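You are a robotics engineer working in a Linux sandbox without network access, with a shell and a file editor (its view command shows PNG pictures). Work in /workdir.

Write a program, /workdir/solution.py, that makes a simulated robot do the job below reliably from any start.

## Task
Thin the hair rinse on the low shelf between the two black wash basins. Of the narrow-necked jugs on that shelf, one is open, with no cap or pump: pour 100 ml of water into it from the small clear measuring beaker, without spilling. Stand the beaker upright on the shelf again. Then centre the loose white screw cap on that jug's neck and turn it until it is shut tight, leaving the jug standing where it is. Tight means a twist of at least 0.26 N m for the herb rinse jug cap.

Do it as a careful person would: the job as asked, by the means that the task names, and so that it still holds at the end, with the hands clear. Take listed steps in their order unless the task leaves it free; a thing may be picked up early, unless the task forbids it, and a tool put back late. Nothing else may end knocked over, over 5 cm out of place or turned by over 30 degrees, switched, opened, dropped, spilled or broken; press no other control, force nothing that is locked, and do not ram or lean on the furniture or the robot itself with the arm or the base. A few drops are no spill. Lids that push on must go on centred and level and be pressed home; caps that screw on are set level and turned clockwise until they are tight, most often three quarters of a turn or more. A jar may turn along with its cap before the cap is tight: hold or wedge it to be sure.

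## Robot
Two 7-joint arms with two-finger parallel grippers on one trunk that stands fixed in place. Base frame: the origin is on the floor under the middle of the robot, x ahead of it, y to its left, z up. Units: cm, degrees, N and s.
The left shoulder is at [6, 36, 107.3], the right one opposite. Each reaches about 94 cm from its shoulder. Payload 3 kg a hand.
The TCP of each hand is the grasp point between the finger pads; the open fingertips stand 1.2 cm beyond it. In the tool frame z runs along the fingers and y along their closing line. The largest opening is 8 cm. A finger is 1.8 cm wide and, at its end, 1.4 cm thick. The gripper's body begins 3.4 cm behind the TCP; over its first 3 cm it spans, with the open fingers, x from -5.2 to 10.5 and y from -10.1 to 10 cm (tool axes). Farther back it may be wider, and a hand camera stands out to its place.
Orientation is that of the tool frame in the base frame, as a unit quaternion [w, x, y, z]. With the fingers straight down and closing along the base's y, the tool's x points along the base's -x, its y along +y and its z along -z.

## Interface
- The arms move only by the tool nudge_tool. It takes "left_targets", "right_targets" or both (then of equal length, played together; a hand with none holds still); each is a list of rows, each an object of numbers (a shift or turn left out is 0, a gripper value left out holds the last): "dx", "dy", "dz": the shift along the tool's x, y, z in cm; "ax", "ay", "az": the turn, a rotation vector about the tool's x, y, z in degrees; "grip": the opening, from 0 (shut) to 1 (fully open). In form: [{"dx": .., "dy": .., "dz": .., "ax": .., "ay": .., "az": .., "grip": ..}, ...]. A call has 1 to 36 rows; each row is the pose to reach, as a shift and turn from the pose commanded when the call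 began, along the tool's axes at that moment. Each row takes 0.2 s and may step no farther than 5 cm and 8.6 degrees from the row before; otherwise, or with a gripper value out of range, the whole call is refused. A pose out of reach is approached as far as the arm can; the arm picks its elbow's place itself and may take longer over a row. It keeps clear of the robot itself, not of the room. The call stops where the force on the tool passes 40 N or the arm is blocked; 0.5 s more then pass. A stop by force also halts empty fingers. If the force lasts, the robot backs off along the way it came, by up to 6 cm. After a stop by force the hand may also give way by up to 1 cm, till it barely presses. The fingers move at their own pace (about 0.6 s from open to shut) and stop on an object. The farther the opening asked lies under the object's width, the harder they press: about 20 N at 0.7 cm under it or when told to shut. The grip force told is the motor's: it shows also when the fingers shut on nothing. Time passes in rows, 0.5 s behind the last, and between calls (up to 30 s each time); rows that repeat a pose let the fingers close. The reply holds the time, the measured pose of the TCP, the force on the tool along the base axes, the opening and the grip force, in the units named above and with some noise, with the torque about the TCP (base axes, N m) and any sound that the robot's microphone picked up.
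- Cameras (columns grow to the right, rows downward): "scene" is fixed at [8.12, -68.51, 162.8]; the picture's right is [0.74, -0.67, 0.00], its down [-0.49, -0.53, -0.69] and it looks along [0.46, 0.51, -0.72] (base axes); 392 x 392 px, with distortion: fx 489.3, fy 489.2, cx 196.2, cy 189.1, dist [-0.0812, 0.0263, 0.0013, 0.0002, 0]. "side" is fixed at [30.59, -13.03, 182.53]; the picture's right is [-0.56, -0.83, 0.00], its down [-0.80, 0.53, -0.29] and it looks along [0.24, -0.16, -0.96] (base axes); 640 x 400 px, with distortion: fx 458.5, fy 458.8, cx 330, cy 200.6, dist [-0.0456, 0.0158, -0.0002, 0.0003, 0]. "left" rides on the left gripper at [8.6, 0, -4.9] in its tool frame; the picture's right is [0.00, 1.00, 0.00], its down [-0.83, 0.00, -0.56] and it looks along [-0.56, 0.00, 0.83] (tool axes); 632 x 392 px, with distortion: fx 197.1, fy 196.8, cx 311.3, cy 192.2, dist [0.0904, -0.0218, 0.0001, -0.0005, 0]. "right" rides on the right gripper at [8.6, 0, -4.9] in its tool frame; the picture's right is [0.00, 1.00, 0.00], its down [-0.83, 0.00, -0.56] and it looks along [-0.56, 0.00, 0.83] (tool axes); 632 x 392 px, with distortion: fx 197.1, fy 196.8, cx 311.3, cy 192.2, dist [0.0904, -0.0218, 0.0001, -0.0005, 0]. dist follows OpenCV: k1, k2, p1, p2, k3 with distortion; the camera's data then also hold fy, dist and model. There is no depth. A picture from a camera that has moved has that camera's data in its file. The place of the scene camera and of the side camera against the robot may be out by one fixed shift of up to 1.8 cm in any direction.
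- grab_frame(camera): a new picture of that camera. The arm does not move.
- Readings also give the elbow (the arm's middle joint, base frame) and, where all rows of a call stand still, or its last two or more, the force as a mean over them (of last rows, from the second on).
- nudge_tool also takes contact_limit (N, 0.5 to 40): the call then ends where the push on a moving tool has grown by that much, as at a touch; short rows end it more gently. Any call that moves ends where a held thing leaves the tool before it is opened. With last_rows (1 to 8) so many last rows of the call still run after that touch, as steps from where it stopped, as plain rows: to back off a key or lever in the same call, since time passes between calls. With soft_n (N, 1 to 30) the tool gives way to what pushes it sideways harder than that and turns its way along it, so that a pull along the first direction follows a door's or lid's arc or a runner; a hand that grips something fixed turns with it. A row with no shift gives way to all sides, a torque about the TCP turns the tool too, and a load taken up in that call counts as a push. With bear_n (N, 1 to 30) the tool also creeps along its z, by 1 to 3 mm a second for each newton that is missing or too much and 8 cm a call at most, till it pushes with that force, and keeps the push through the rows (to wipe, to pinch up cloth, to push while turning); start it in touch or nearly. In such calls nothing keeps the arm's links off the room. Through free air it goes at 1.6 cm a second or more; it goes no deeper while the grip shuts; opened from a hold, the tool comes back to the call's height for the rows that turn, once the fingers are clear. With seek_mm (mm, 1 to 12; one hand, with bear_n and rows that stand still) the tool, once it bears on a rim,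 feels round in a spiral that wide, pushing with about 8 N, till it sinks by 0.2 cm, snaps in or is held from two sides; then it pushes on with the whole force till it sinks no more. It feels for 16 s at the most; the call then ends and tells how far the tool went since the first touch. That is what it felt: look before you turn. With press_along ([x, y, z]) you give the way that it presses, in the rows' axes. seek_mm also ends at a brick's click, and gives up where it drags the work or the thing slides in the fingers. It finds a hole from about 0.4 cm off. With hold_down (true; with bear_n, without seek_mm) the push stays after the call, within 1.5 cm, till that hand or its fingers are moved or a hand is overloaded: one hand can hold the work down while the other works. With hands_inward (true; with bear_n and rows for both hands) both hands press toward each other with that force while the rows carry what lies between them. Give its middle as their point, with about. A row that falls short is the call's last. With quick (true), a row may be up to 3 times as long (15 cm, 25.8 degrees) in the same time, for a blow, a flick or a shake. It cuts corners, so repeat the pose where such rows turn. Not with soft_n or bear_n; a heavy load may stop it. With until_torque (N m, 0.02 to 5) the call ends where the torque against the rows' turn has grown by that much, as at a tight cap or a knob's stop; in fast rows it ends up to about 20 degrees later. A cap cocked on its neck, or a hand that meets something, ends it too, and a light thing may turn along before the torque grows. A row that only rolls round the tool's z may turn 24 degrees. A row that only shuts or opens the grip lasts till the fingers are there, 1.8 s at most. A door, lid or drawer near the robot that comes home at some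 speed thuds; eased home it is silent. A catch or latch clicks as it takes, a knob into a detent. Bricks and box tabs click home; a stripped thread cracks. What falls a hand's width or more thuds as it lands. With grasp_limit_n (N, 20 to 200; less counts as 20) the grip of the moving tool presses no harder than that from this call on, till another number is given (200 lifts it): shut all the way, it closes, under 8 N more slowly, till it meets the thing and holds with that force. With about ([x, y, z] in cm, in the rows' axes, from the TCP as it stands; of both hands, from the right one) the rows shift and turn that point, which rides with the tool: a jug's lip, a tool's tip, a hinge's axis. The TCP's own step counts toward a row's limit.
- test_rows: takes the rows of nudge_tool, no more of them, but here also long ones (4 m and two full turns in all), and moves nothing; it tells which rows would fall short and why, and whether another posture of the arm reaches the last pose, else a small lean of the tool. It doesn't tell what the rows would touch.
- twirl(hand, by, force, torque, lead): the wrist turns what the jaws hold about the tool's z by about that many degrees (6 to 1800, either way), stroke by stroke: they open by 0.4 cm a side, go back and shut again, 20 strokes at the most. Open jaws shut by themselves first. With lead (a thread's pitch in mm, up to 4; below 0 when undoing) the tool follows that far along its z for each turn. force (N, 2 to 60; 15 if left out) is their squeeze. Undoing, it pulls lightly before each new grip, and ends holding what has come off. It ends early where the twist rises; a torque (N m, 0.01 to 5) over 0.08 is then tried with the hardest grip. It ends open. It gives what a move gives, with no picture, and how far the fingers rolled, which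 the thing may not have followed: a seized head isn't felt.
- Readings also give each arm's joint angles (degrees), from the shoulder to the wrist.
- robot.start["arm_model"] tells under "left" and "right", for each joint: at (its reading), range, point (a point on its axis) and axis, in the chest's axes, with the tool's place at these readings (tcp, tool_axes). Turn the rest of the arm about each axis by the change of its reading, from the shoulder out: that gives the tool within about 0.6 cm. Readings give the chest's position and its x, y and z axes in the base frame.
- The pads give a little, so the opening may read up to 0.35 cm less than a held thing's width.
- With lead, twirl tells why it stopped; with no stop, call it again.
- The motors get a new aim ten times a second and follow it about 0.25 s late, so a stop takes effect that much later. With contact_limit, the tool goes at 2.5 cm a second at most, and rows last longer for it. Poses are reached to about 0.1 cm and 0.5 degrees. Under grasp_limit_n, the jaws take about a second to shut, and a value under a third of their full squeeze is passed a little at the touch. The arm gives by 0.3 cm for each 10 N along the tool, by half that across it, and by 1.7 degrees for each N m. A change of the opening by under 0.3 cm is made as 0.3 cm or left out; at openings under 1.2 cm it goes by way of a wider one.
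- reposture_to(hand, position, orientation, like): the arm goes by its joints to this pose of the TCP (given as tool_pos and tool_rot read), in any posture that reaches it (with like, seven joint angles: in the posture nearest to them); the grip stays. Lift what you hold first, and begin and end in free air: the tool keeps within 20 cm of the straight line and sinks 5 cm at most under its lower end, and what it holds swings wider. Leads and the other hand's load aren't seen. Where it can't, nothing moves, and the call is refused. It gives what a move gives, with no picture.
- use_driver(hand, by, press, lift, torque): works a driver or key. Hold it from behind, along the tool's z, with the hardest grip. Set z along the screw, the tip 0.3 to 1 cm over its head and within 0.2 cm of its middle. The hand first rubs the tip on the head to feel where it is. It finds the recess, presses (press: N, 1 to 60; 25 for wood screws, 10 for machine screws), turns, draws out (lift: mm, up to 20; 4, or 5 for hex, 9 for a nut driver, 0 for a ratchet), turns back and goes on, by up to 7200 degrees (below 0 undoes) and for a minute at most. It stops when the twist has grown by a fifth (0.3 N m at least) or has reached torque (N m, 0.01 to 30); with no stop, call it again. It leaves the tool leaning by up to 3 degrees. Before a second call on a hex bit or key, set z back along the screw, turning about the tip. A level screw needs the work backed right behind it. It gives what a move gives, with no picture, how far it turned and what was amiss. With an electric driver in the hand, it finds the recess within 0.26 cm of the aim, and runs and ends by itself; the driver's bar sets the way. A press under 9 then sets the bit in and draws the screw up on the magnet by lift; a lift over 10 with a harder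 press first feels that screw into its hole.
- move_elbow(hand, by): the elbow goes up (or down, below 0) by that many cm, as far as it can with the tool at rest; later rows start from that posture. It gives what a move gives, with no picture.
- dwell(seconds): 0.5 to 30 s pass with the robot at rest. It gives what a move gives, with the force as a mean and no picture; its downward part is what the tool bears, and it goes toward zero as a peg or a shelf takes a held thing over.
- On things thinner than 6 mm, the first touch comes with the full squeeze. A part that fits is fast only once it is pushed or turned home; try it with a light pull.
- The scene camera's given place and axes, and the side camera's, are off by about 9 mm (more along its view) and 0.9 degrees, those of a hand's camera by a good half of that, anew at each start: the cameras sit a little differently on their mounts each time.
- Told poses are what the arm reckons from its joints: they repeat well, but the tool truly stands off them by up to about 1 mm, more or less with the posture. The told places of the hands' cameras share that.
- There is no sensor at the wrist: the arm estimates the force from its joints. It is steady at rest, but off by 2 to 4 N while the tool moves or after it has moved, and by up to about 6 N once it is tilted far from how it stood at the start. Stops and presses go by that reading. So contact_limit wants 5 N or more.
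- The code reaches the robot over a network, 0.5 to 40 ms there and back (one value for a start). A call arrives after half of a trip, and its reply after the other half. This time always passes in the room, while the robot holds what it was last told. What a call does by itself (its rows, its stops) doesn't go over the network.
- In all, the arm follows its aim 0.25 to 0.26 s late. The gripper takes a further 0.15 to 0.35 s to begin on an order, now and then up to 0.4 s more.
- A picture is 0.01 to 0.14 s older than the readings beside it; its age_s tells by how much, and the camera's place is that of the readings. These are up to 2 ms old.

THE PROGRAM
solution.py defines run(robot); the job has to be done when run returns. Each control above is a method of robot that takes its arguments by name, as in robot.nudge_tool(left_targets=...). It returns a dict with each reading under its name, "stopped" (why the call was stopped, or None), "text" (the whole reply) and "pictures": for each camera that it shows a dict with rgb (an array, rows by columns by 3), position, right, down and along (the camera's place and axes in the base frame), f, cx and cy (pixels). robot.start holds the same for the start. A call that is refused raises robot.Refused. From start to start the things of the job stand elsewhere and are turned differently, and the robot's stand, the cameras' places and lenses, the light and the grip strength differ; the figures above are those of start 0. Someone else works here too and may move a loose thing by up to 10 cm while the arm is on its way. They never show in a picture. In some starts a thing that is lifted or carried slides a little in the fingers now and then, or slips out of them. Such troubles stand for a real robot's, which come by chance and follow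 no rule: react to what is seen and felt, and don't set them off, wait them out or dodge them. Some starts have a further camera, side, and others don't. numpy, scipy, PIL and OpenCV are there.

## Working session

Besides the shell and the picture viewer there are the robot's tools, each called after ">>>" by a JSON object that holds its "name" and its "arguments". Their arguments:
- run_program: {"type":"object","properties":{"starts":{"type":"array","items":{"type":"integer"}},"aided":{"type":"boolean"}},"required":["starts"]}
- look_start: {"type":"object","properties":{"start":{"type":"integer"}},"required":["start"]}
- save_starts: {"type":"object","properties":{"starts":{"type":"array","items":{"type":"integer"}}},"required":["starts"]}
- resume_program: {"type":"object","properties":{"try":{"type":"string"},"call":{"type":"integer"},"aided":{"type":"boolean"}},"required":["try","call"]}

Start 0 reads:
time_s: 0.0
left_tool_pos: [48.37, -3.62, 124.51]
left_tool_rot: [0.0, 0.001, 1.0, 0.0]
left_ft_force: [0.0, 0.0, 0.0]
left_moment: [0.0, 0.0, 0.0]
left_width: 8.0
left_grasp_force: 0.1
left_joint angles: [38.3, 4.2, 5.1, 87.7, -0.4, 88.1, 43.3]
left_elbow: [13.8, 28.92, 138.2]
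right_tool_pos: [48.2, -46.22, 122.23]
right_tool_rot: [0.002, 0.001, 1.0, 0.002]
right_ft_force: [0.0, 0.0, 0.0]
right_moment: [0.0, 0.0, 0.0]
right_width: 8.0
right_grasp_force: 0.0
right_joint angles: [-11.1, -22.6, -2.1, 120.0, -0.6, 82.5, -12.8]
right_elbow: [1.51, -35.39, 139.6]
chest position: [0.01, 0.02, 107.3]
chest axes: [[1.0, -0.0002, 0.0], [0.0002, 1.0, 0.0], [0.0, 0.0, 1.0]]
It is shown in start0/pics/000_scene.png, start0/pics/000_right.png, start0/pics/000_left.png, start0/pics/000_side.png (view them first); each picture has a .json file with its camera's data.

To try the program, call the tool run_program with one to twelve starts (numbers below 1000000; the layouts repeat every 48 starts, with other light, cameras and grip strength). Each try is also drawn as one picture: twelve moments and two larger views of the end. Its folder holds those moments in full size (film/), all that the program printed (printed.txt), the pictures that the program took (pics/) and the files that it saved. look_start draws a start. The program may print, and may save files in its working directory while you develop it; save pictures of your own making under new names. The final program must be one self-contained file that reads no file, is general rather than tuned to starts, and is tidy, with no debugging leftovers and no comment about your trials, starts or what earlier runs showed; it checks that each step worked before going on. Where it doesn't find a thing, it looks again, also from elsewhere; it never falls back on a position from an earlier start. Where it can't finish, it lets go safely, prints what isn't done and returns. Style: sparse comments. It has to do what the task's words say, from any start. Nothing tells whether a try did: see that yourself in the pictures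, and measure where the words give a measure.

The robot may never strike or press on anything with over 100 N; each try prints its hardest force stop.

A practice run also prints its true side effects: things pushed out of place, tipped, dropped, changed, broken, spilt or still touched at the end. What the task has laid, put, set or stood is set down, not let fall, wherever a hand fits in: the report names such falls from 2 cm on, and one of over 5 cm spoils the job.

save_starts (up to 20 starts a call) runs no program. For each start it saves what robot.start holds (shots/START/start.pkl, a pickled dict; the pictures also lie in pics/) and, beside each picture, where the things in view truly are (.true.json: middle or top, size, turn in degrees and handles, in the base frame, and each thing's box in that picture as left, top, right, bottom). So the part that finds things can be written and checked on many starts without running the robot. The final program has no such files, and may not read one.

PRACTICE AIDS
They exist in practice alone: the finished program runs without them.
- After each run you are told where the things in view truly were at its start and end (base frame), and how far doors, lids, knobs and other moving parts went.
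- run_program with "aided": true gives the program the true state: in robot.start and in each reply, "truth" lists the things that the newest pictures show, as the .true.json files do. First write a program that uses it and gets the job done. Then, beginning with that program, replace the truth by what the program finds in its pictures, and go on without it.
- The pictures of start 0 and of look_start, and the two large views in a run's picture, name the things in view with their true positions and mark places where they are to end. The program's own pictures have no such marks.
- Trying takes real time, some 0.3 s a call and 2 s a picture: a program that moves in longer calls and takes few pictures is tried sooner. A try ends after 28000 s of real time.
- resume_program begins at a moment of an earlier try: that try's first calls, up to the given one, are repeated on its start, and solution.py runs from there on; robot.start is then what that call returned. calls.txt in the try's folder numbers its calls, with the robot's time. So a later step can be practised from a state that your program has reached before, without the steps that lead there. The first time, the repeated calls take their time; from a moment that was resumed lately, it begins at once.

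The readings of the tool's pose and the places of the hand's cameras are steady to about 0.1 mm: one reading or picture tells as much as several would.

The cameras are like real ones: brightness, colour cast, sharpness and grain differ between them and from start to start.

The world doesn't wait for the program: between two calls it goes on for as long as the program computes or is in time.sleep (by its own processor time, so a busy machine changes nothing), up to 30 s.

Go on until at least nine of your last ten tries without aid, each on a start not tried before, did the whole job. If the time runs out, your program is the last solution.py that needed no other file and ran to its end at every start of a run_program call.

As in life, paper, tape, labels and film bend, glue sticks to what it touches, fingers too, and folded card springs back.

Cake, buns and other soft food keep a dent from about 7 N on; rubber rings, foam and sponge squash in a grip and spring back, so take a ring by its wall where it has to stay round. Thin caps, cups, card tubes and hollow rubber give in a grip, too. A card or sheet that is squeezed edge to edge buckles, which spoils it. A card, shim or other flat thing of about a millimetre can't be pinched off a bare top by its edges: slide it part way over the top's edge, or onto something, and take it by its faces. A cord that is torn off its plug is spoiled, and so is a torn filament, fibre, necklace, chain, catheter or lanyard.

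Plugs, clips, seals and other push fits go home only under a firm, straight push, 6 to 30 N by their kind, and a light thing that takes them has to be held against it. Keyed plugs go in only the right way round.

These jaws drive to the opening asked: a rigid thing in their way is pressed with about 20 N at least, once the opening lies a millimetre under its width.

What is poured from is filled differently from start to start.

```bash
cd /workdir; ls -laR . | head -50; cat start0/pics/*.json; nproc; free -g; python3 -c "import cv2, scipy, numpy; print(cv2.__version__, scipy.__version__, numpy.__version__)"; pip list 2>/dev/null
```

```text
.:
total 16
drwxr-xr-x  4 agent agent 4096 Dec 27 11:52 .
drwxr-xr-x 22 root  root  4096 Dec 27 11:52 ..
drwxr-xr-x  2 agent agent 4096 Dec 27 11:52 pics
drwxr-xr-x  3 agent agent 4096 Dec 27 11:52 start0

./pics:
total 8
drwxr-xr-x 2 agent agent 4096 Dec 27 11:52 .
drwxr-xr-x 4 agent agent 4096 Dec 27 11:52 ..

./start0:
total 12
drwxr-xr-x 3 agent agent 4096 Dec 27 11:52 .
drwxr-xr-x 4 agent agent 4096 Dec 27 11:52 ..
drwxr-xr-x 2 agent agent 4096 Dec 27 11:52 pics

./start0/pics:
total 1436
drwxr-xr-x 2 agent agent   4096 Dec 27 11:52 .
drwxr-xr-x 3 agent agent   4096 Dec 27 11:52 ..
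-rw-r--r-- 1 agent agent    271 Jan  1  1970 000_left.json
-rw-r--r-- 1 agent agent 366827 Jan  1  1970 000_left.png
-rw-r--r-- 1 agent agent    270 Jan  1  1970 000_right.json
-rw-r--r-- 1 agent agent 414486 Jan  1  1970 000_right.png
-rw-r--r-- 1 agent agent    273 Jan  1  1970 000_scene.json
-rw-r--r-- 1 agent agent 262198 Jan  1  1970 000_scene.png
-rw-r--r-- 1 agent agent    276 Jan  1  1970 000_side.json
-rw-r--r-- 1 agent agent 391082 Jan  1  1970 000_side.png
{"position": [39.71, -3.53, 129.35], "right": [0.0016, 1.0, -0.0011], "down": [0.827, -0.0007, 0.5621], "along": [0.5621, -0.0018, -0.827], "f": 197.1, "cx": 311.3, "cy": 192.2, "fy": 196.8, "dist": [0.0904, -0.0218, 0.0001, -0.0005, 0], "model": "radial", "age_s": 0.02}{"position": [39.58, -46.22, 127.08], "right": [0.0029, 1.0, 0.002], "down": [0.8258, -0.0035, 0.5639], "along": [0.5639, -0.0, -0.8259], "f": 197.1, "cx": 311.3, "cy": 192.2, "fy": 196.8, "dist": [0.0904, -0.0218, 0.0001, -0.0005, 0], "model": "radial", "age_s": 0.021}{"position": [8.12, -68.51, 162.8], "right": [0.7402, -0.6723, 0.0], "down": [-0.4857, -0.5347, -0.6915], "along": [0.4649, 0.5119, -0.7224], "f": 489.3, "cx": 196.2, "cy": 189.1, "fy": 489.2, "dist": [-0.0812, 0.0263, 0.0013, 0.0002, 0], "model": "radial", "age_s": 0.052}{"position": [30.59, -13.03, 182.53], "right": [-0.5567, -0.8307, 0.0], "down": [-0.7954, 0.533, -0.2887], "along": [0.2398, -0.1607, -0.9574], "f": 458.5, "cx": 330.0, "cy": 200.6, "fy": 458.8, "dist": [-0.0456, 0.0158, -0.0002, 0.0003, 0], "model": "radial", "age_s": 0.045}2
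               total        used        free      shared  buff/cache   available
Mem:               3           0           3           0           0           3
Swap:              0           0           0
4.12.0 1.16.1 2.3.5
```

View /workdir/start0/pics/000_scene.png

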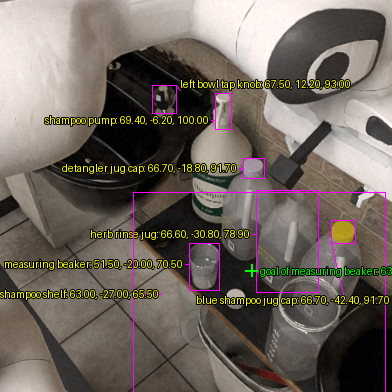

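View /workdir/start0/pics/000_right.png

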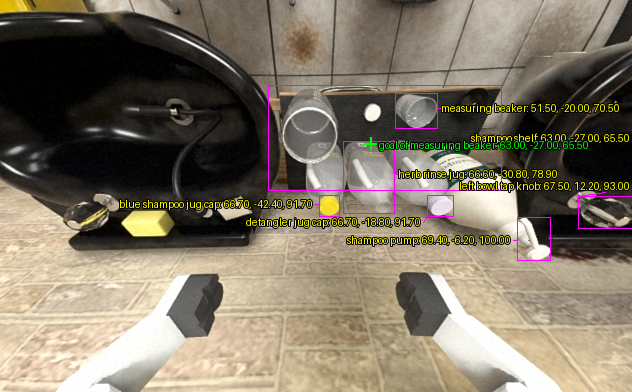

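View /workdir/start0/pics/000_left.png

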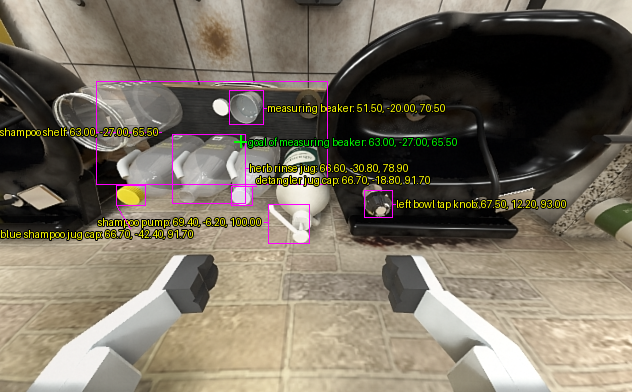

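View /workdir/start0/pics/000_side.png

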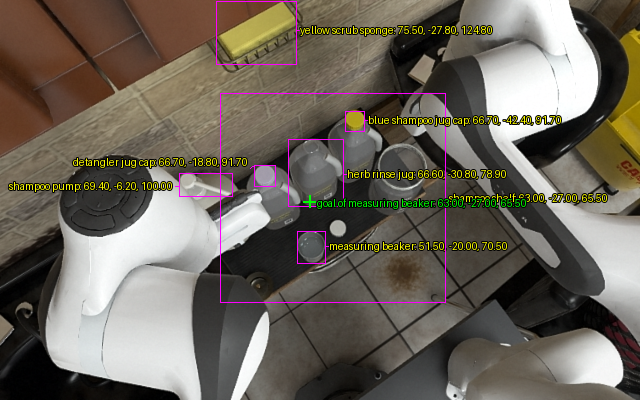

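>>> {"name": "save_starts", "arguments": {"starts": [0,1,2,3,4,5,6,7,8,9,10,11,12,13,14,15,16,17,18,19]}}

```text
shots/0: start.pkl, pics/000_scene.true.json, pics/000_right.true.json, pics/000_left.true.json, pics/000_side.true.json
shots/1: start.pkl, pics/000_scene.true.json, pics/000_right.true.json, pics/000_left.true.json, pics/000_side.true.json
shots/2: start.pkl, pics/000_scene.true.json, pics/000_right.true.json, pics/000_left.true.json, pics/000_side.true.json
shots/3: start.pkl, pics/000_scene.true.json, pics/000_right.true.json, pics/000_left.true.json, pics/000_side.true.json
shots/4: start.pkl, pics/000_scene.true.json, pics/000_right.true.json, pics/000_left.true.json, pics/000_side.true.json
shots/5: start.pkl, pics/000_scene.true.json, pics/000_right.true.json, pics/000_left.true.json, pics/000_side.true.json
shots/6: start.pkl, pics/000_scene.true.json, pics/000_right.true.json, pics/000_left.true.json, pics/000_side.true.json
shots/7: start.pkl, pics/000_scene.true.json, pics/000_right.true.json, pics/000_left.true.json, pics/000_side.true.json
shots/8: start.pkl, pics/000_scene.true.json, pics/000_right.true.json, pics/000_left.true.json, pics/000_side.true.json
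shots/9: start.pkl, pics/000_scene.true.json, pics/000_right.true.json, pics/000_left.true.json, pics/000_side.true.json
shots/10: start.pkl, pics/000_scene.true.json, pics/000_right.true.json, pics/000_left.true.json, pics/000_side.true.json
shots/11: start.pkl, pics/000_scene.true.json, pics/000_right.true.json, pics/000_left.true.json, pics/000_side.true.json
shots/12: start.pkl, pics/000_scene.true.json, pics/000_right.true.json, pics/000_left.true.json, pics/000_side.true.json
shots/13: start.pkl, pics/000_scene.true.json, pics/000_right.true.json, pics/000_left.true.json, pics/000_side.true.json
shots/14: start.pkl, pics/000_scene.true.json, pics/000_right.true.json, pics/000_left.true.json, pics/000_side.true.json
shots/15: start.pkl, pics/000_scene.true.json, pics/000_right.true.json, pics/000_left.true.json, pics/000_side.true.json
shots/16: start.pkl, pics/000_scene.true.json, pics/000_right.true.json, pics/000_left.true.json, pics/000_side.true.json
shots/17: start.pkl, pics/000_scene.true.json, pics/000_right.true.json, pics/000_left.true.json, pics/000_side.true.json
shots/18: start.pkl, pics/000_scene.true.json, pics/000_right.true.json, pics/000_left.true.json, pics/000_side.true.json
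shots/19: start.pkl, pics/000_scene.true.json, pics/000_right.true.json, pics/000_left.true.json, pics/000_side.true.json
```

>>> {"name": "save_starts", "arguments": {"starts": [20,21,22,23,24,25,26,27,28,29,30,31,32,33,34,35]}}

```text
shots/20: start.pkl, pics/000_scene.true.json, pics/000_right.true.json, pics/000_left.true.json, pics/000_side.true.json
shots/21: start.pkl, pics/000_scene.true.json, pics/000_right.true.json, pics/000_left.true.json, pics/000_side.true.json
shots/22: start.pkl, pics/000_scene.true.json, pics/000_right.true.json, pics/000_left.true.json, pics/000_side.true.json
shots/23: start.pkl, pics/000_scene.true.json, pics/000_right.true.json, pics/000_left.true.json, pics/000_side.true.json
shots/24: start.pkl, pics/000_scene.true.json, pics/000_right.true.json, pics/000_left.true.json, pics/000_side.true.json
shots/25: start.pkl, pics/000_scene.true.json, pics/000_right.true.json, pics/000_left.true.json, pics/000_side.true.json
shots/26: start.pkl, pics/000_scene.true.json, pics/000_right.true.json, pics/000_left.true.json, pics/000_side.true.json
shots/27: start.pkl, pics/000_scene.true.json, pics/000_right.true.json, pics/000_left.true.json, pics/000_side.true.json
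shots/28: start.pkl, pics/000_scene.true.json, pics/000_right.true.json, pics/000_left.true.json, pics/000_side.true.json
shots/29: start.pkl, pics/000_scene.true.json, pics/000_right.true.json, pics/000_left.true.json, pics/000_side.true.json
shots/30: start.pkl, pics/000_scene.true.json, pics/000_right.true.json, pics/000_left.true.json, pics/000_side.true.json
shots/31: start.pkl, pics/000_scene.true.json, pics/000_right.true.json, pics/000_left.true.json, pics/000_side.true.json
shots/32: start.pkl, pics/000_scene.true.json, pics/000_right.true.json, pics/000_left.true.json, pics/000_side.true.json
shots/33: start.pkl, pics/000_scene.true.json, pics/000_right.true.json, pics/000_left.true.json, pics/000_side.true.json
shots/34: start.pkl, pics/000_scene.true.json, pics/000_right.true.json, pics/000_left.true.json, pics/000_side.true.json
shots/35: start.pkl, pics/000_scene.true.json, pics/000_right.true.json, pics/000_left.true.json, pics/000_side.true.json
```

```bash
cd /workdir; ls shots/0 shots/0/pics; for c in scene right left side; do echo $c; cat shots/0/pics/000_$c.true.json; echo; done; python3 -c "
import pickle
d=pickle.load(open('shots/0/start.pkl','rb'))
for k,v in d.items():
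    if k=='pictures':
        for c,p in v.items(): print(c,{kk:(vv if kk!='rgb' else vv.shape) for kk,vv in p.items()})
    else: print(k,repr(v))
"
```

```text
shots/0:
pics
start.pkl

shots/0/pics:
000_left.json
000_left.png
000_left.true.json
000_right.json
000_right.png
000_right.true.json
000_scene.json
000_scene.png
000_scene.true.json
000_side.json
000_side.png
000_side.true.json
scene
{"time_s": 0.0, "things": [{"name": "measuring beaker", "centre": [51.5, -20.0, 70.5], "size": [6.8, 6.5, 10.0], "yaw": -178.0, "tilt": 0, "foot_top_z": [65.5, 75.5], "box": [189, 243, 219, 290]}, {"name": "herb rinse jug", "centre": [66.6, -30.8, 78.9], "size": [11.0, 10.9, 26.8], "yaw": -94.0, "tilt": 0, "foot_top_z": [65.5, 92.3], "box": [256, 190, 318, 292]}, {"name": "shampoo shelf", "top": [63.0, -27.0, 65.5], "size": [56.0, 26.0], "yaw": -90.0, "box": [133, 192, 385, 395]}, {"name": "shampoo pump", "centre": [69.4, -6.2, 100.0], "moves": "slides", "axis": [0.0, 0.0, -1.0], "now": -0.0, "shut_open": [0.0, 1.8], "box": [215, 93, 231, 129]}, {"name": "yellow scrub sponge", "centre": [75.5, -27.8, 124.8], "corners": [[78.4, -33.4, 125.0], [78.4, -22.2, 124.6], [72.6, -22.2, 125.0], [72.6, -33.4, 124.6]], "top_z": 126.4}, {"name": "blue shampoo jug cap", "centre": [66.7, -42.4, 91.7], "size": [4.2, 4.2, 1.8], "yaw": -94.0, "tilt": 0, "foot_top_z": [90.8, 92.6], "box": [331, 220, 355, 243]}, {"name": "left bowl tap knob", "centre": [67.5, 12.2, 93.0], "handles": [[67.5, 12.2, 93.2]], "moves": "turns", "axis": [0.0, 0.0, 1.0], "pivot": [67.5, 12.2, 89.0], "now": 0.0, "shut_open": [0.0, 90.0], "box": [152, 85, 176, 113]}, {"name": "detangler jug cap", "centre": [66.7, -18.8, 91.7], "size": [4.2, 4.2, 1.8], "yaw": -98.0, "tilt": 0, "foot_top_z": [90.8, 92.6], "box": [243, 158, 264,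 178]}]}
right
{"time_s": 0.0, "things": [{"name": "measuring beaker", "centre": [51.5, -20.0, 70.5], "size": [6.8, 6.5, 10.0], "yaw": -178.0, "tilt": 0, "foot_top_z": [65.5, 75.5], "box": [395, 93, 437, 128]}, {"name": "herb rinse jug", "centre": [66.6, -30.8, 78.9], "size": [11.0, 10.9, 26.8], "yaw": -94.0, "tilt": 0, "foot_top_z": [65.5, 92.3], "box": [343, 141, 394, 213]}, {"name": "shampoo shelf", "top": [63.0, -27.0, 65.5], "size": [56.0, 26.0], "yaw": -90.0, "box": [268, 85, 501, 190]}, {"name": "shampoo pump", "centre": [69.4, -6.2, 100.0], "moves": "slides", "axis": [0.0, 0.0, -1.0], "now": -0.0, "shut_open": [0.0, 1.8], "box": [517, 217, 550, 260]}, {"name": "yellow scrub sponge", "centre": [75.5, -27.8, 124.8], "corners": [[78.4, -33.4, 125.0], [78.4, -22.2, 124.6], [72.6, -22.2, 125.0], [72.6, -33.4, 124.6]], "top_z": 126.4}, {"name": "blue shampoo jug cap", "centre": [66.7, -42.4, 91.7], "size": [4.2, 4.2, 1.8], "yaw": -94.0, "tilt": 0, "foot_top_z": [90.8, 92.6], "box": [319, 195, 339, 216]}, {"name": "left bowl tap knob", "centre": [67.5, 12.2, 93.0], "handles": [[67.5, 12.2, 93.2]], "moves": "turns", "axis": [0.0, 0.0, 1.0], "pivot": [67.5, 12.2, 89.0], "now": 0.0, "shut_open": [0.0, 90.0], "box": [578, 196, 633, 228]}, {"name": "detangler jug cap", "centre": [66.7, -18.8, 91.7], "size": [4.2, 4.2, 1.8], "yaw": -98.0, "tilt": 0, "foot_top_z": [90.8, 92.6], "box": [427, 195, 453, 216]}]}
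left
{"time_s": 0.0, "things": [{"name": "measuring beaker", "centre": [51.5, -20.0, 70.5], "size": [6.8, 6.5, 10.0], "yaw": -178.0, "tilt": 0, "foot_top_z": [65.5, 75.5], "box": [229, 90, 263, 124]}, {"name": "herb rinse jug", "centre": [66.6, -30.8, 78.9], "size": [11.0, 10.9, 26.8], "yaw": -94.0, "tilt": 0, "foot_top_z": [65.5, 92.3], "box": [172, 134, 245, 203]}, {"name": "shampoo shelf", "top": [63.0, -27.0, 65.5], "size": [56.0, 26.0], "yaw": -90.0, "box": [96, 81, 327, 184]}, {"name": "shampoo pump", "centre": [69.4, -6.2, 100.0], "moves": "slides", "axis": [0.0, 0.0, -1.0], "now": -0.0, "shut_open": [0.0, 1.8], "box": [268, 204, 309, 243]}, {"name": "yellow scrub sponge", "centre": [75.5, -27.8, 124.8], "corners": [[78.4, -33.4, 125.0], [78.4, -22.2, 124.6], [72.6, -22.2, 125.0], [72.6, -33.4, 124.6]], "top_z": 126.4}, {"name": "blue shampoo jug cap", "centre": [66.7, -42.4, 91.7], "size": [4.2, 4.2, 1.8], "yaw": -94.0, "tilt": 0, "foot_top_z": [90.8, 92.6], "box": [116, 185, 145, 205]}, {"name": "left bowl tap knob", "centre": [67.5, 12.2, 93.0], "handles": [[67.5, 12.2, 93.2]], "moves": "turns", "axis": [0.0, 0.0, 1.0], "pivot": [67.5, 12.2, 89.0], "now": 0.0, "shut_open": [0.0, 90.0], "box": [364, 190, 392, 217]}, {"name": "detangler jug cap", "centre": [66.7, -18.8, 91.7], "size": [4.2, 4.2, 1.8], "yaw": -98.0, "tilt": 0, "foot_top_z": [90.8, 92.6], "box": [231, 186, 252, 205]}]}
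side
{"time_s": 0.0, "things": [{"name": "measuring beaker", "centre": [51.5, -20.0, 70.5], "size": [6.8, 6.5, 10.0], "yaw": -178.0, "tilt": 0, "foot_top_z": [65.5, 75.5], "box": [297, 231, 325, 263]}, {"name": "herb rinse jug", "centre": [66.6, -30.8, 78.9], "size": [11.0, 10.9, 26.8], "yaw": -94.0, "tilt": 0, "foot_top_z": [65.5, 92.3], "box": [288, 139, 343, 206]}, {"name": "shampoo shelf", "top": [63.0, -27.0, 65.5], "size": [56.0, 26.0], "yaw": -90.0, "box": [220, 93, 445, 302]}, {"name": "shampoo pump", "centre": [69.4, -6.2, 100.0], "moves": "slides", "axis": [0.0, 0.0, -1.0], "now": -0.0, "shut_open": [0.0, 1.8], "box": [179, 173, 232, 196]}, {"name": "yellow scrub sponge", "centre": [75.5, -27.8, 124.8], "corners": [[78.4, -33.4, 125.0], [78.4, -22.2, 124.6], [72.6, -22.2, 125.0], [72.6, -33.4, 124.6]], "top_z": 126.4, "box": [216, 1, 296, 64]}, {"name": "blue shampoo jug cap", "centre": [66.7, -42.4, 91.7], "size": [4.2, 4.2, 1.8], "yaw": -94.0, "tilt": 0, "foot_top_z": [90.8, 92.6], "box": [345, 111, 364, 131]}, {"name": "left bowl tap knob", "centre": [67.5, 12.2, 93.0], "handles": [[67.5, 12.2, 93.2]], "moves": "turns", "axis": [0.0, 0.0, 1.0], "pivot": [67.5, 12.2, 89.0], "now": 0.0, "shut_open": [0.0, 90.0]}, {"name": "detangler jug cap", "centre": [66.7, -18.8, 91.7], "size": [4.2, 4.2, 1.8], "yaw": -98.0, "tilt": 0, "foot_top_z": [90.8, 92.6], "box": [254, 165, 275, 186]}]}
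stopped None
text 'time_s: 0.0\nleft_tool_pos: [48.37, -3.62, 124.51]\nleft_tool_rot: [0.0, 0.001, 1.0, 0.0]\nleft_ft_force: [0.0, 0.0, 0.0]\nleft_moment: [0.0, 0.0, 0.0]\nleft_width: 8.0\nleft_grasp_force: 0.1\nleft_joint angles: [38.3, 4.2, 5.1, 87.7, -0.4, 88.1, 43.3]\nleft_elbow: [13.8, 28.92, 138.2]\nright_tool_pos: [48.2, -46.22, 122.23]\nright_tool_rot: [0.002, 0.001, 1.0, 0.002]\nright_ft_force: [0.0, 0.0, 0.0]\nright_moment: [0.0, 0.0, 0.0]\nright_width: 8.0\nright_grasp_force: 0.0\nright_joint angles: [-11.1, -22.6, -2.1, 120.0, -0.6, 82.5, -12.8]\nright_elbow: [1.51, -35.39, 139.6]\nchest position: [0.01, 0.02, 107.3]\nchest axes: [[1.0, -0.0002, 0.0], [0.0002, 1.0, 0.0], [0.0, 0.0, 1.0]]'
time_s 0.0
left_tool_pos [48.37, -3.62, 124.51]
left_tool_rot [0.0, 0.001, 1.0, 0.0]
left_ft_force [0.0, 0.0, 0.0]
left_moment [0.0, 0.0, 0.0]
left_width 8.0
left_grasp_force 0.1
left_joint angles [38.3, 4.2, 5.1, 87.7, -0.4, 88.1, 43.3]
left_elbow [13.8, 28.92, 138.2]
right_tool_pos [48.2, -46.22, 122.23]
right_tool_rot [0.002, 0.001, 1.0, 0.002]
right_ft_force [0.0, 0.0, 0.0]
right_moment [0.0, 0.0, 0.0]
right_width 8.0
right_grasp_force 0.0
right_joint angles [-11.1, -22.6, -2.1, 120.0, -0.6, 82.5, -12.8]
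right_elbow [1.51, -35.39, 139.6]
chest position [0.01, 0.02, 107.3]
chest axes [[1.0, -0.0002, 0.0], [0.0002, 1.0, 0.0], [0.0, 0.0, 1.0]]
scene {'position': array([  8.12, -68.51, 162.8 ]), 'right': array([ 0.7402, -0.6723,  0.    ]), 'down': array([-0.4857, -0.5347, -0.6915]), 'along': array([ 0.4649,  0.5119, -0.7224]), 'f': 489.3, 'cx': 196.2, 'cy': 189.1, 'fy': 489.2, 'dist': array([-0.0812,  0.0263,  0.0013,  0.0002,  0.    ]), 'model': 'radial', 'age_s': 0.052, 'rgb': (392, 392, 3)}
right {'position': array([ 39.58, -46.22, 127.08]), 'right': array([0.0029, 1.    , 0.002 ]), 'down': array([ 0.8258, -0.0035,  0.5639]), 'along': array([ 0.5639, -0.    , -0.8259]), 'f': 197.1, 'cx': 311.3, 'cy': 192.2, 'fy': 196.8, 'dist': array([ 0.0904, -0.0218,  0.0001, -0.0005,  0.    ]), 'model': 'radial', 'age_s': 0.021, 'rgb': (392, 632, 3)}
left {'position': array([ 39.71,  -3.53, 129.35]), 'right': array([ 0.0016,  1.    , -0.0011]), 'down': array([ 8.270e-01, -7.000e-04,  5.621e-01]), 'along': array([ 0.5621, -0.0018, -0.827 ]), 'f': 197.1, 'cx': 311.3, 'cy': 192.2, 'fy': 196.8, 'dist': array([ 0.0904, -0.0218,  0.0001, -0.0005,  0.    ]), 'model': 'radial', 'age_s': 0.02, 'rgb': (392, 632, 3)}
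side {'position': array([ 30.59, -13.03, 182.53]), 'right': array([-0.5567, -0.8307,  0.    ]), 'down': array([-0.7954,  0.533 , -0.2887]), 'along': array([ 0.2398, -0.1607, -0.9574]), 'f': 458.5, 'cx': 330.0, 'cy': 200.6, 'fy': 458.8, 'dist': array([-0.0456,  0.0158, -0.0002,  0.0003,  0.    ]), 'model': 'radial', 'age_s': 0.045, 'rgb': (400, 640, 3)}
arm_model {'left': {'at': [38.28, 4.19, 5.05, 87.71, -0.37, 88.08, 43.28], 'range': [[-164.0, 164.0], [-99.0, 99.0], [-164.0, 164.0], [6.0, 174.0], [-164.0, 164.0], [-33.0, 179.0], [-209.0, 119.0]], 'point': [[6.0, 36.0, 0.0], [6.0, 36.0, 0.0], [7.81, 34.57, 31.52], [13.8, 28.92, 30.91], [41.95, 2.43, 37.89], [41.95, 2.43, 37.89], [48.35, -3.61, 27.2]], 'axis': [[0.0, 0.0, -1.0], [0.6195, 0.785, 0.0], [-0.0574, 0.0453, -0.9973], [0.6861, 0.7275, -0.0064], [-0.727, 0.6859, 0.033], [0.6862, 0.7274, 0.0001], [-0.0005, 0.0003, 1.0]], 'slides': [False, False, False, False, False, False, False], 'tcp': [48.36, -3.61, 17.2], 'tool_axes': [[-1.0, 0.0009, -0.0005], [0.0009, 1.0, -0.0003], [0.0005, -0.0003, -1.0]]}, 'right': {'at': [-11.14, -22.63, -2.06, 119.98, -0.61, 82.52, -12.84], 'range': [[-164.0, 164.0], [-99.0, 99.0], [-164.0, 164.0], [6.0, 174.0], [-164.0, 164.0], [-33.0, 179.0], [-209.0, 119.0]], 'point': [[6.0, -36.0, 0.0], [6.0, -36.0, 0.0], [-5.93, -33.65, 29.17], [1.48, -35.41, 32.34], [39.6, -44.29, 35.6], [39.6, -44.29, 35.6], [48.2, -46.24, 24.92]], 'axis': [[0.0, 0.0, 1.0], [0.1933, 0.9811, 0.0], [-0.3776, 0.0744, 0.923], [0.2258, 0.9741, 0.0139], [0.9665, -0.2222, -0.1282], [0.2245, 0.9745, 0.0034], [0.0028, 0.0028, -1.0]], 'slides': [False, False, False, False, False, False, False], 'tcp': [48.23, -46.21, 14.92], 'tool_axes': [[-1.0, 0.0023, -0.0028], [0.0023, 1.0, 0.0028], [0.0028, 0.0028, -1.0]]}}
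```

>>> {"name": "save_starts", "arguments": {"starts": [36,37,38,39,40,41,42,43,44,45,46,47]}}

```text
shots/36: start.pkl, pics/000_scene.true.json, pics/000_right.true.json, pics/000_left.true.json, pics/000_side.true.json
shots/37: start.pkl, pics/000_scene.true.json, pics/000_right.true.json, pics/000_left.true.json, pics/000_side.true.json
shots/38: start.pkl, pics/000_scene.true.json, pics/000_right.true.json, pics/000_left.true.json, pics/000_side.true.json
shots/39: start.pkl, pics/000_scene.true.json, pics/000_right.true.json, pics/000_left.true.json, pics/000_side.true.json
shots/40: start.pkl, pics/000_scene.true.json, pics/000_right.true.json, pics/000_left.true.json, pics/000_side.true.json
shots/41: start.pkl, pics/000_scene.true.json, pics/000_right.true.json, pics/000_left.true.json, pics/000_side.true.json
shots/42: start.pkl, pics/000_scene.true.json, pics/000_right.true.json, pics/000_left.true.json, pics/000_side.true.json
shots/43: start.pkl, pics/000_scene.true.json, pics/000_right.true.json, pics/000_left.true.json, pics/000_side.true.json
shots/44: start.pkl, pics/000_scene.true.json, pics/000_right.true.json, pics/000_left.true.json, pics/000_side.true.json
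shots/45: start.pkl, pics/000_scene.true.json, pics/000_right.true.json, pics/000_left.true.json, pics/000_side.true.json
shots/46: start.pkl, pics/000_scene.true.json, pics/000_right.true.json, pics/000_left.true.json, pics/000_side.true.json
shots/47: start.pkl, pics/000_scene.true.json, pics/000_right.true.json, pics/000_left.true.json, pics/000_side.true.json
```

```bash
cd /workdir; cat > tab.py <<'E'
import json,pickle,glob,sys
for s in range(48):
    try: d=pickle.load(open(f'shots/{s}/start.pkl','rb'))
    except Exception: continue
    T={}
    for f in glob.glob(f'shots/{s}/pics/*.true.json'):
        for t in json.load(open(f))['things']: T[t['name']]=t
    o=f"{s:2d} {'S' if 'side' in d['pictures'] else '-'} L{d['left_tool_pos']} R{d['right_tool_pos']} ch{d['chest position'][2]}"
    print(o)
    for n,t in T.items():
        if 'knob' in n or 'sponge' in n: continue
        print('      ',n,t.get('centre',t.get('top')),t.get('size'),t.get('yaw'))
E
python3 tab.py | head -150
```

```text
 0 S L[48.37, -3.62, 124.51] R[48.2, -46.22, 122.23] ch107.3
       measuring beaker [51.5, -20.0, 70.5] [6.8, 6.5, 10.0] -178.0
       herb rinse jug [66.6, -30.8, 78.9] [11.0, 10.9, 26.8] -94.0
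       shampoo shelf [63.0, -27.0, 65.5] [56.0, 26.0] -90.0
       shampoo pump [69.4, -6.2, 100.0] None None
       blue shampoo jug cap [66.7, -42.4, 91.7] [4.2, 4.2, 1.8] -94.0
       detangler jug cap [66.7, -18.8, 91.7] [4.2, 4.2, 1.8] -98.0
 1 S L[47.71, -8.79, 119.3] R[35.43, -45.17, 117.32] ch107.3
       measuring beaker [37.9, -13.7, 70.5] [6.8, 6.5, 10.0] 170.0
       herb rinse jug [52.4, -30.8, 78.9] [11.0, 10.9, 26.8] -94.0
       shampoo shelf [48.0, -27.0, 65.5] [56.0, 26.0] -90.0
       shampoo pump [55.2, -6.2, 100.0] None None
       detangler jug cap [52.5, -18.8, 91.7] [4.2, 4.2, 1.8] -98.0
       blue shampoo jug cap [52.5, -42.4, 91.7] [4.2, 4.2, 1.8] -94.0
       frosted mixing jar [38.8, -46.5, 76.5] [12.4, 12.1, 22.0] -90.0
       shampoo pump jug [56.8, -5.0, 81.1] [14.8, 15.0, 31.2] -52.0
       blue shampoo jug [52.4, -42.5, 78.9] [11.0, 10.9, 26.8] -94.0
       detangler jug [52.4, -18.9, 78.9] [11.0, 10.9, 26.8] -98.0
 2 S L[47.83, -7.96, 118.05] R[36.39, -48.0, 116.47] ch107.31
       measuring beaker [56.5, -26.9, 70.5] [6.8, 6.5, 10.0] -5.0
       herb rinse jug [70.9, -35.8, 78.9] [11.0, 10.9, 26.8] -94.0
       shampoo shelf [68.0, -32.0, 65.5] [56.0, 26.0] -90.0
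       shampoo pump [73.7, -11.2, 100.0] None None
       detangler jug cap [71.0, -23.8, 91.7] [4.2, 4.2, 1.8] -98.0
       blue shampoo jug cap [71.0, -47.4, 91.7] [4.2, 4.2, 1.8] -94.0
 3 S L[48.52, -1.61, 119.06] R[41.07, -44.12, 124.27] ch107.32
       measuring beaker [53.9, -19.0, 70.5] [6.8, 6.5, 10.0] -81.0
       herb rinse jug [66.1, -30.8, 78.9] [11.0, 10.9, 26.8] -94.0
       shampoo shelf [63.0, -27.0, 65.5] [56.0, 26.0] -90.0
       shampoo pump [68.9, -6.2, 100.0] None None
       detangler jug cap [66.2, -18.8, 91.7] [4.2, 4.2, 1.8] -98.0
       blue shampoo jug cap [66.2, -42.4, 91.7] [4.2, 4.2, 1.8] -94.0
 4 S L[48.52, -0.61, 115.67] R[41.43, -51.5, 116.24] ch107.31
       measuring beaker [55.7, -13.7, 70.5] [6.8, 6.5, 10.0] 2.0
       herb rinse jug [72.4, -31.5, 78.9] [11.0, 10.9, 26.8] -94.0
       shampoo shelf [68.0, -27.0, 65.5] [56.0, 26.0] -90.0
       shampoo pump [75.2, -6.9, 100.0] None None
       detangler jug cap [72.5, -19.5, 91.7] [4.2, 4.2, 1.8] -98.0
       blue shampoo jug cap [72.5, -43.1, 91.7] [4.2, 4.2, 1.8] -94.0
       frosted mixing jar [58.8, -47.2, 76.5] [12.4, 12.1, 22.0] -90.0
 5 S L[48.43, 1.24, 119.31] R[37.59, -53.58, 116.93] ch107.31
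       measuring beaker [56.8, -24.5, 70.5] [6.8, 6.5, 10.0] 126.0
       herb rinse jug [71.2, -35.8, 78.9] [11.0, 10.9, 26.8] -94.0
       shampoo shelf [68.0, -32.0, 65.5] [56.0, 26.0] -90.0
       shampoo pump [74.0, -11.2, 100.0] None None
       blue shampoo jug cap [71.3, -47.4, 91.7] [4.2, 4.2, 1.8] -94.0
       detangler jug cap [71.3, -23.8, 91.7] [4.2, 4.2, 1.8] -98.0
 6 S L[48.36, 3.79, 118.16] R[41.1, -37.07, 115.6] ch107.29
       measuring beaker [62.5, -20.3, 70.5] [6.8, 6.5, 10.0] 153.0
       herb rinse jug [77.4, -30.8, 78.9] [11.0, 10.9, 26.8] -94.0
       shampoo shelf [73.0, -27.0, 65.5] [56.0, 26.0] -90.0
       shampoo pump [80.2, -6.2, 100.0] None None
       blue shampoo jug cap [77.5, -42.4, 91.7] [4.2, 4.2, 1.8] -94.0
 7 S L[55.67, 2.59, 120.55] R[46.44, -44.23, 116.52] ch107.31
       measuring beaker [52.8, -18.6, 70.5] [6.8, 6.5, 10.0] -164.0
       herb rinse jug [66.3, -30.8, 78.9] [11.0, 10.9, 26.8] -94.0
       shampoo shelf [63.0, -27.0, 65.5] [56.0, 26.0] -90.0
       shampoo pump [69.1, -6.2, 100.0] None None
       blue shampoo jug cap [66.4, -42.4, 91.7] [4.2, 4.2, 1.8] -94.0
       detangler jug cap [66.4, -18.8, 91.7] [4.2, 4.2, 1.8] -98.0
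       frosted mixing jar [52.7, -46.5, 76.5] [12.4, 12.1, 22.0] -90.0
       blue shampoo jug [66.3, -42.5, 78.9] [11.0, 10.9, 26.8] -94.0
 8 S L[48.45, -3.09, 125.78] R[36.07, -50.39, 118.1] ch107.29
       measuring beaker [47.7, -19.2, 70.5] [6.8, 6.5, 10.0] -67.0
       herb rinse jug [62.4, -30.8, 78.9] [11.0, 10.9, 26.8] -94.0
       shampoo shelf [58.0, -27.0, 65.5] [56.0, 26.0] -90.0
       shampoo pump [65.2, -6.2, 100.0] None None
       blue shampoo jug cap [62.5, -42.4, 91.7] [4.2, 4.2, 1.8] -94.0
       detangler jug cap [62.5, -18.8, 91.7] [4.2, 4.2, 1.8] -98.0
 9 S L[54.67, -4.1, 118.74] R[37.12, -48.32, 115.56] ch107.31
       measuring beaker [53.2, -15.2, 70.5] [6.8, 6.5, 10.0] -154.0
       herb rinse jug [66.1, -30.8, 78.9] [11.0, 10.9, 26.8] -94.0
       shampoo shelf [63.0, -27.0, 65.5] [56.0, 26.0] -90.0
       shampoo pump [68.9, -6.2, 100.0] None None
       detangler jug cap [66.2, -18.8, 91.7] [4.2, 4.2, 1.8] -98.0
       blue shampoo jug cap [66.2, -42.4, 91.7] [4.2, 4.2, 1.8] -94.0
       frosted mixing jar [52.5, -46.5, 76.5] [12.4, 12.1, 22.0] -90.0
       shampoo pump jug [70.5, -5.0, 81.1] [14.8, 15.0, 31.2] -52.0
10 S L[55.93, -2.4, 124.18] R[39.36, -40.35, 122.24] ch107.3
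       measuring beaker [60.9, -13.9, 70.5] [6.8, 6.5, 10.0] 9.0
       herb rinse jug [76.1, -30.8, 78.9] [11.0, 10.9, 26.8] -94.0
       shampoo shelf [73.0, -27.0, 65.5] [56.0, 26.0] -90.0
       shampoo pump [78.9, -6.2, 100.0] None None
       detangler jug cap [76.2, -18.8, 91.7] [4.2, 4.2, 1.8] -98.0
11 S L[55.73, 5.19, 125.04] R[41.63, -50.98, 115.72] ch107.31
       measuring beaker [56.6, -21.5, 70.5] [6.8, 6.5, 10.0] -6.0
       herb rinse jug [72.4, -30.8, 78.9] [11.0, 10.9, 26.8] -94.0
       shampoo shelf [68.0, -27.0, 65.5] [56.0, 26.0] -90.0
       shampoo pump [75.2, -6.2, 100.0] None None
       blue shampoo jug cap [72.5, -42.4, 91.7] [4.2, 4.2, 1.8] -94.0
       detangler jug cap [72.5, -18.8, 91.7] [4.2, 4.2, 1.8] -98.0
       frosted mixing jar [58.8, -46.5, 76.5] [12.4, 12.1, 22.0] -90.0
12 S L[52.32, 3.64, 122.61] R[40.58, -50.65, 124.32] ch107.3
       measuring beaker [57.7, -18.5, 70.5] [6.8, 6.5, 10.0] 169.0
       herb rinse jug [72.4, -30.8, 78.9] [11.0, 10.9, 26.8] -94.0
       shampoo shelf [68.0, -27.0, 65.5] [56.0, 26.0] -90.0
       shampoo pump [75.2, -6.2, 100.0] None None
       detangler jug cap [72.5, -18.8, 91.7] [4.2, 4.2, 1.8] -98.0
13 S L[55.5, -0.22, 115.93] R[41.79, -35.74, 123.57] ch107.31
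       measuring beaker [57.3, -12.4, 70.5] [6.8, 6.5, 10.0] 92.0
       herb rinse jug [72.4, -30.8, 78.9] [11.0, 10.9, 26.8] -94.0
       shampoo shelf [68.0, -27.0, 65.5] [56.0, 26.0] -90.0
       shampoo pump [75.2, -6.2, 100.0] None None
       detangler jug cap [72.5, -18.8, 91.7] [4.2, 4.2, 1.8] -98.0
       shampoo pump jug [76.8, -4.9, 81.1] [14.8, 15.0, 31.2] -52.0
       blue shampoo jug cap [72.5, -42.4, 91.7] [4.2, 4.2, 1.8] -94.0
14 S L[48.48, -1.09, 117.72] R[43.62, -46.96, 115.41] ch107.29
       measuring beaker [62.8, -19.2, 70.5] [6.8, 6.5, 10.0] -107.0
       herb rinse jug [77.4, -30.8, 78.9] [11.0, 10.9, 26.8] -94.0
       shampoo shelf [73.0, -27.0, 65.5] [56.0, 26.0] -90.0
       shampoo pump [80.2, -6.2, 100.0] None None
       blue shampoo jug cap [77.5, -42.4, 91.7] [4.2, 4.2, 1.8] -94.0
       detangler jug cap [77.5, -18.8, 91.7] [4.2, 4.2, 1.8] -98.0
15 S L[48.13, 6.46, 121.55] R[47.14, -40.28, 117.23] ch107.29
       measuring beaker [63.7, -14.0, 70.5] [6.8, 6.5, 10.0] -133.0
       herb rinse jug [77.4, -30.8, 78.9] [11.0, 10.9, 26.8] -94.0
       shampoo shelf [73.0, -27.0, 65.5] [56.0, 26.0] -90.0
       blue shampoo jug cap [77.5, -42.4, 91.7] [4.2, 4.2, 1.8] -94.0
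       shampoo pump [80.2, -6.2, 100.0] None None
       detangler jug cap [77.5, -18.8, 91.7] [4.2, 4.2, 1.8] -98.0
16 S L[52.7, -0.13, 122.19] R[37.32, -44.64, 122.89] ch107.29
       measuring beaker [56.7, -25.3, 70.5] [6.8, 6.5, 10.0] -31.0
       herb rinse jug [72.4, -35.8, 78.9] [11.0, 10.9, 26.8] -94.0
       shampoo shelf [68.0, -32.0, 65.5] [56.0, 26.0] -90.0
       shampoo pump [75.2, -11.2, 100.0] None None
       detangler jug cap [72.5, -23.8, 91.7] [4.2, 4.2, 1.8] -98.0
17 S L[56.78, -2.27, 120.09] R[31.96, -42.81, 117.83] ch107.31
       measuring beaker [52.1, -24.2, 70.5] [6.8, 6.5, 10.0] 52.0
       herb rinse jug [67.4, -35.8, 78.9] [11.0, 10.9, 26.8] -94.0
       shampoo shelf [63.0, -32.0, 65.5] [56.0, 26.0] -90.0
       shampoo pump [70.2, -11.2, 100.0] None None
       detangler jug cap [67.5, -23.8, 91.7] [4.2, 4.2, 1.8] -98.0
       blue shampoo jug cap [67.5, -47.4, 91.7] [4.2, 4.2, 1.8] -94.0
18 S L[48.52, -1.1, 117.02] R[48.86, -49.64, 121.1] ch107.31
       measuring beaker [59.5, -20.2, 70.5] [6.8, 6.5, 10.0] -126.0
       herb rinse jug [72.4, -30.8, 78.9] [11.0, 10.9, 26.8] -94.0
       shampoo shelf [68.0, -27.0, 65.5] [56.0, 26.0] -90.0
       shampoo pump [75.2, -6.2, 100.0] None None
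       blue shampoo jug cap [72.5, -42.4, 91.7] [4.2, 4.2, 1.8] -94.0
       detangler jug cap [72.5, -18.8, 91.7] [4.2, 4.2, 1.8] -98.0
19 S L[55.89, 3.07, 123.12] R[43.41, -44.5, 121.64] ch107.28
       measuring beaker [60.3, -16.7, 70.5] [6.8, 6.5, 10.0] -34.0
       herb rinse jug [72.4, -30.8, 78.9] [11.0, 10.9, 26.8] -94.0
       shampoo shelf [68.0, -27.0, 65.5] [56.0, 26.0] -90.0
       shampoo pump [75.2, -6.2, 100.0] None None
       detangler jug cap [72.5, -18.8, 91.7] [4.2, 4.2, 1.8] -98.0
       blue shampoo jug cap [72.5, -42.4, 91.7] [4.2, 4.2, 1.8] -94.0
20 S L[55.45, 3.87, 126.33] R[44.33, -52.98, 125.86] ch107.3
       measuring beaker [58.0, -18.3, 70.5] [6.8, 6.5, 10.0] -152.0
       herb rinse jug [72.4, -30.8, 78.9] [11.0, 10.9, 26.8] -94.0
```

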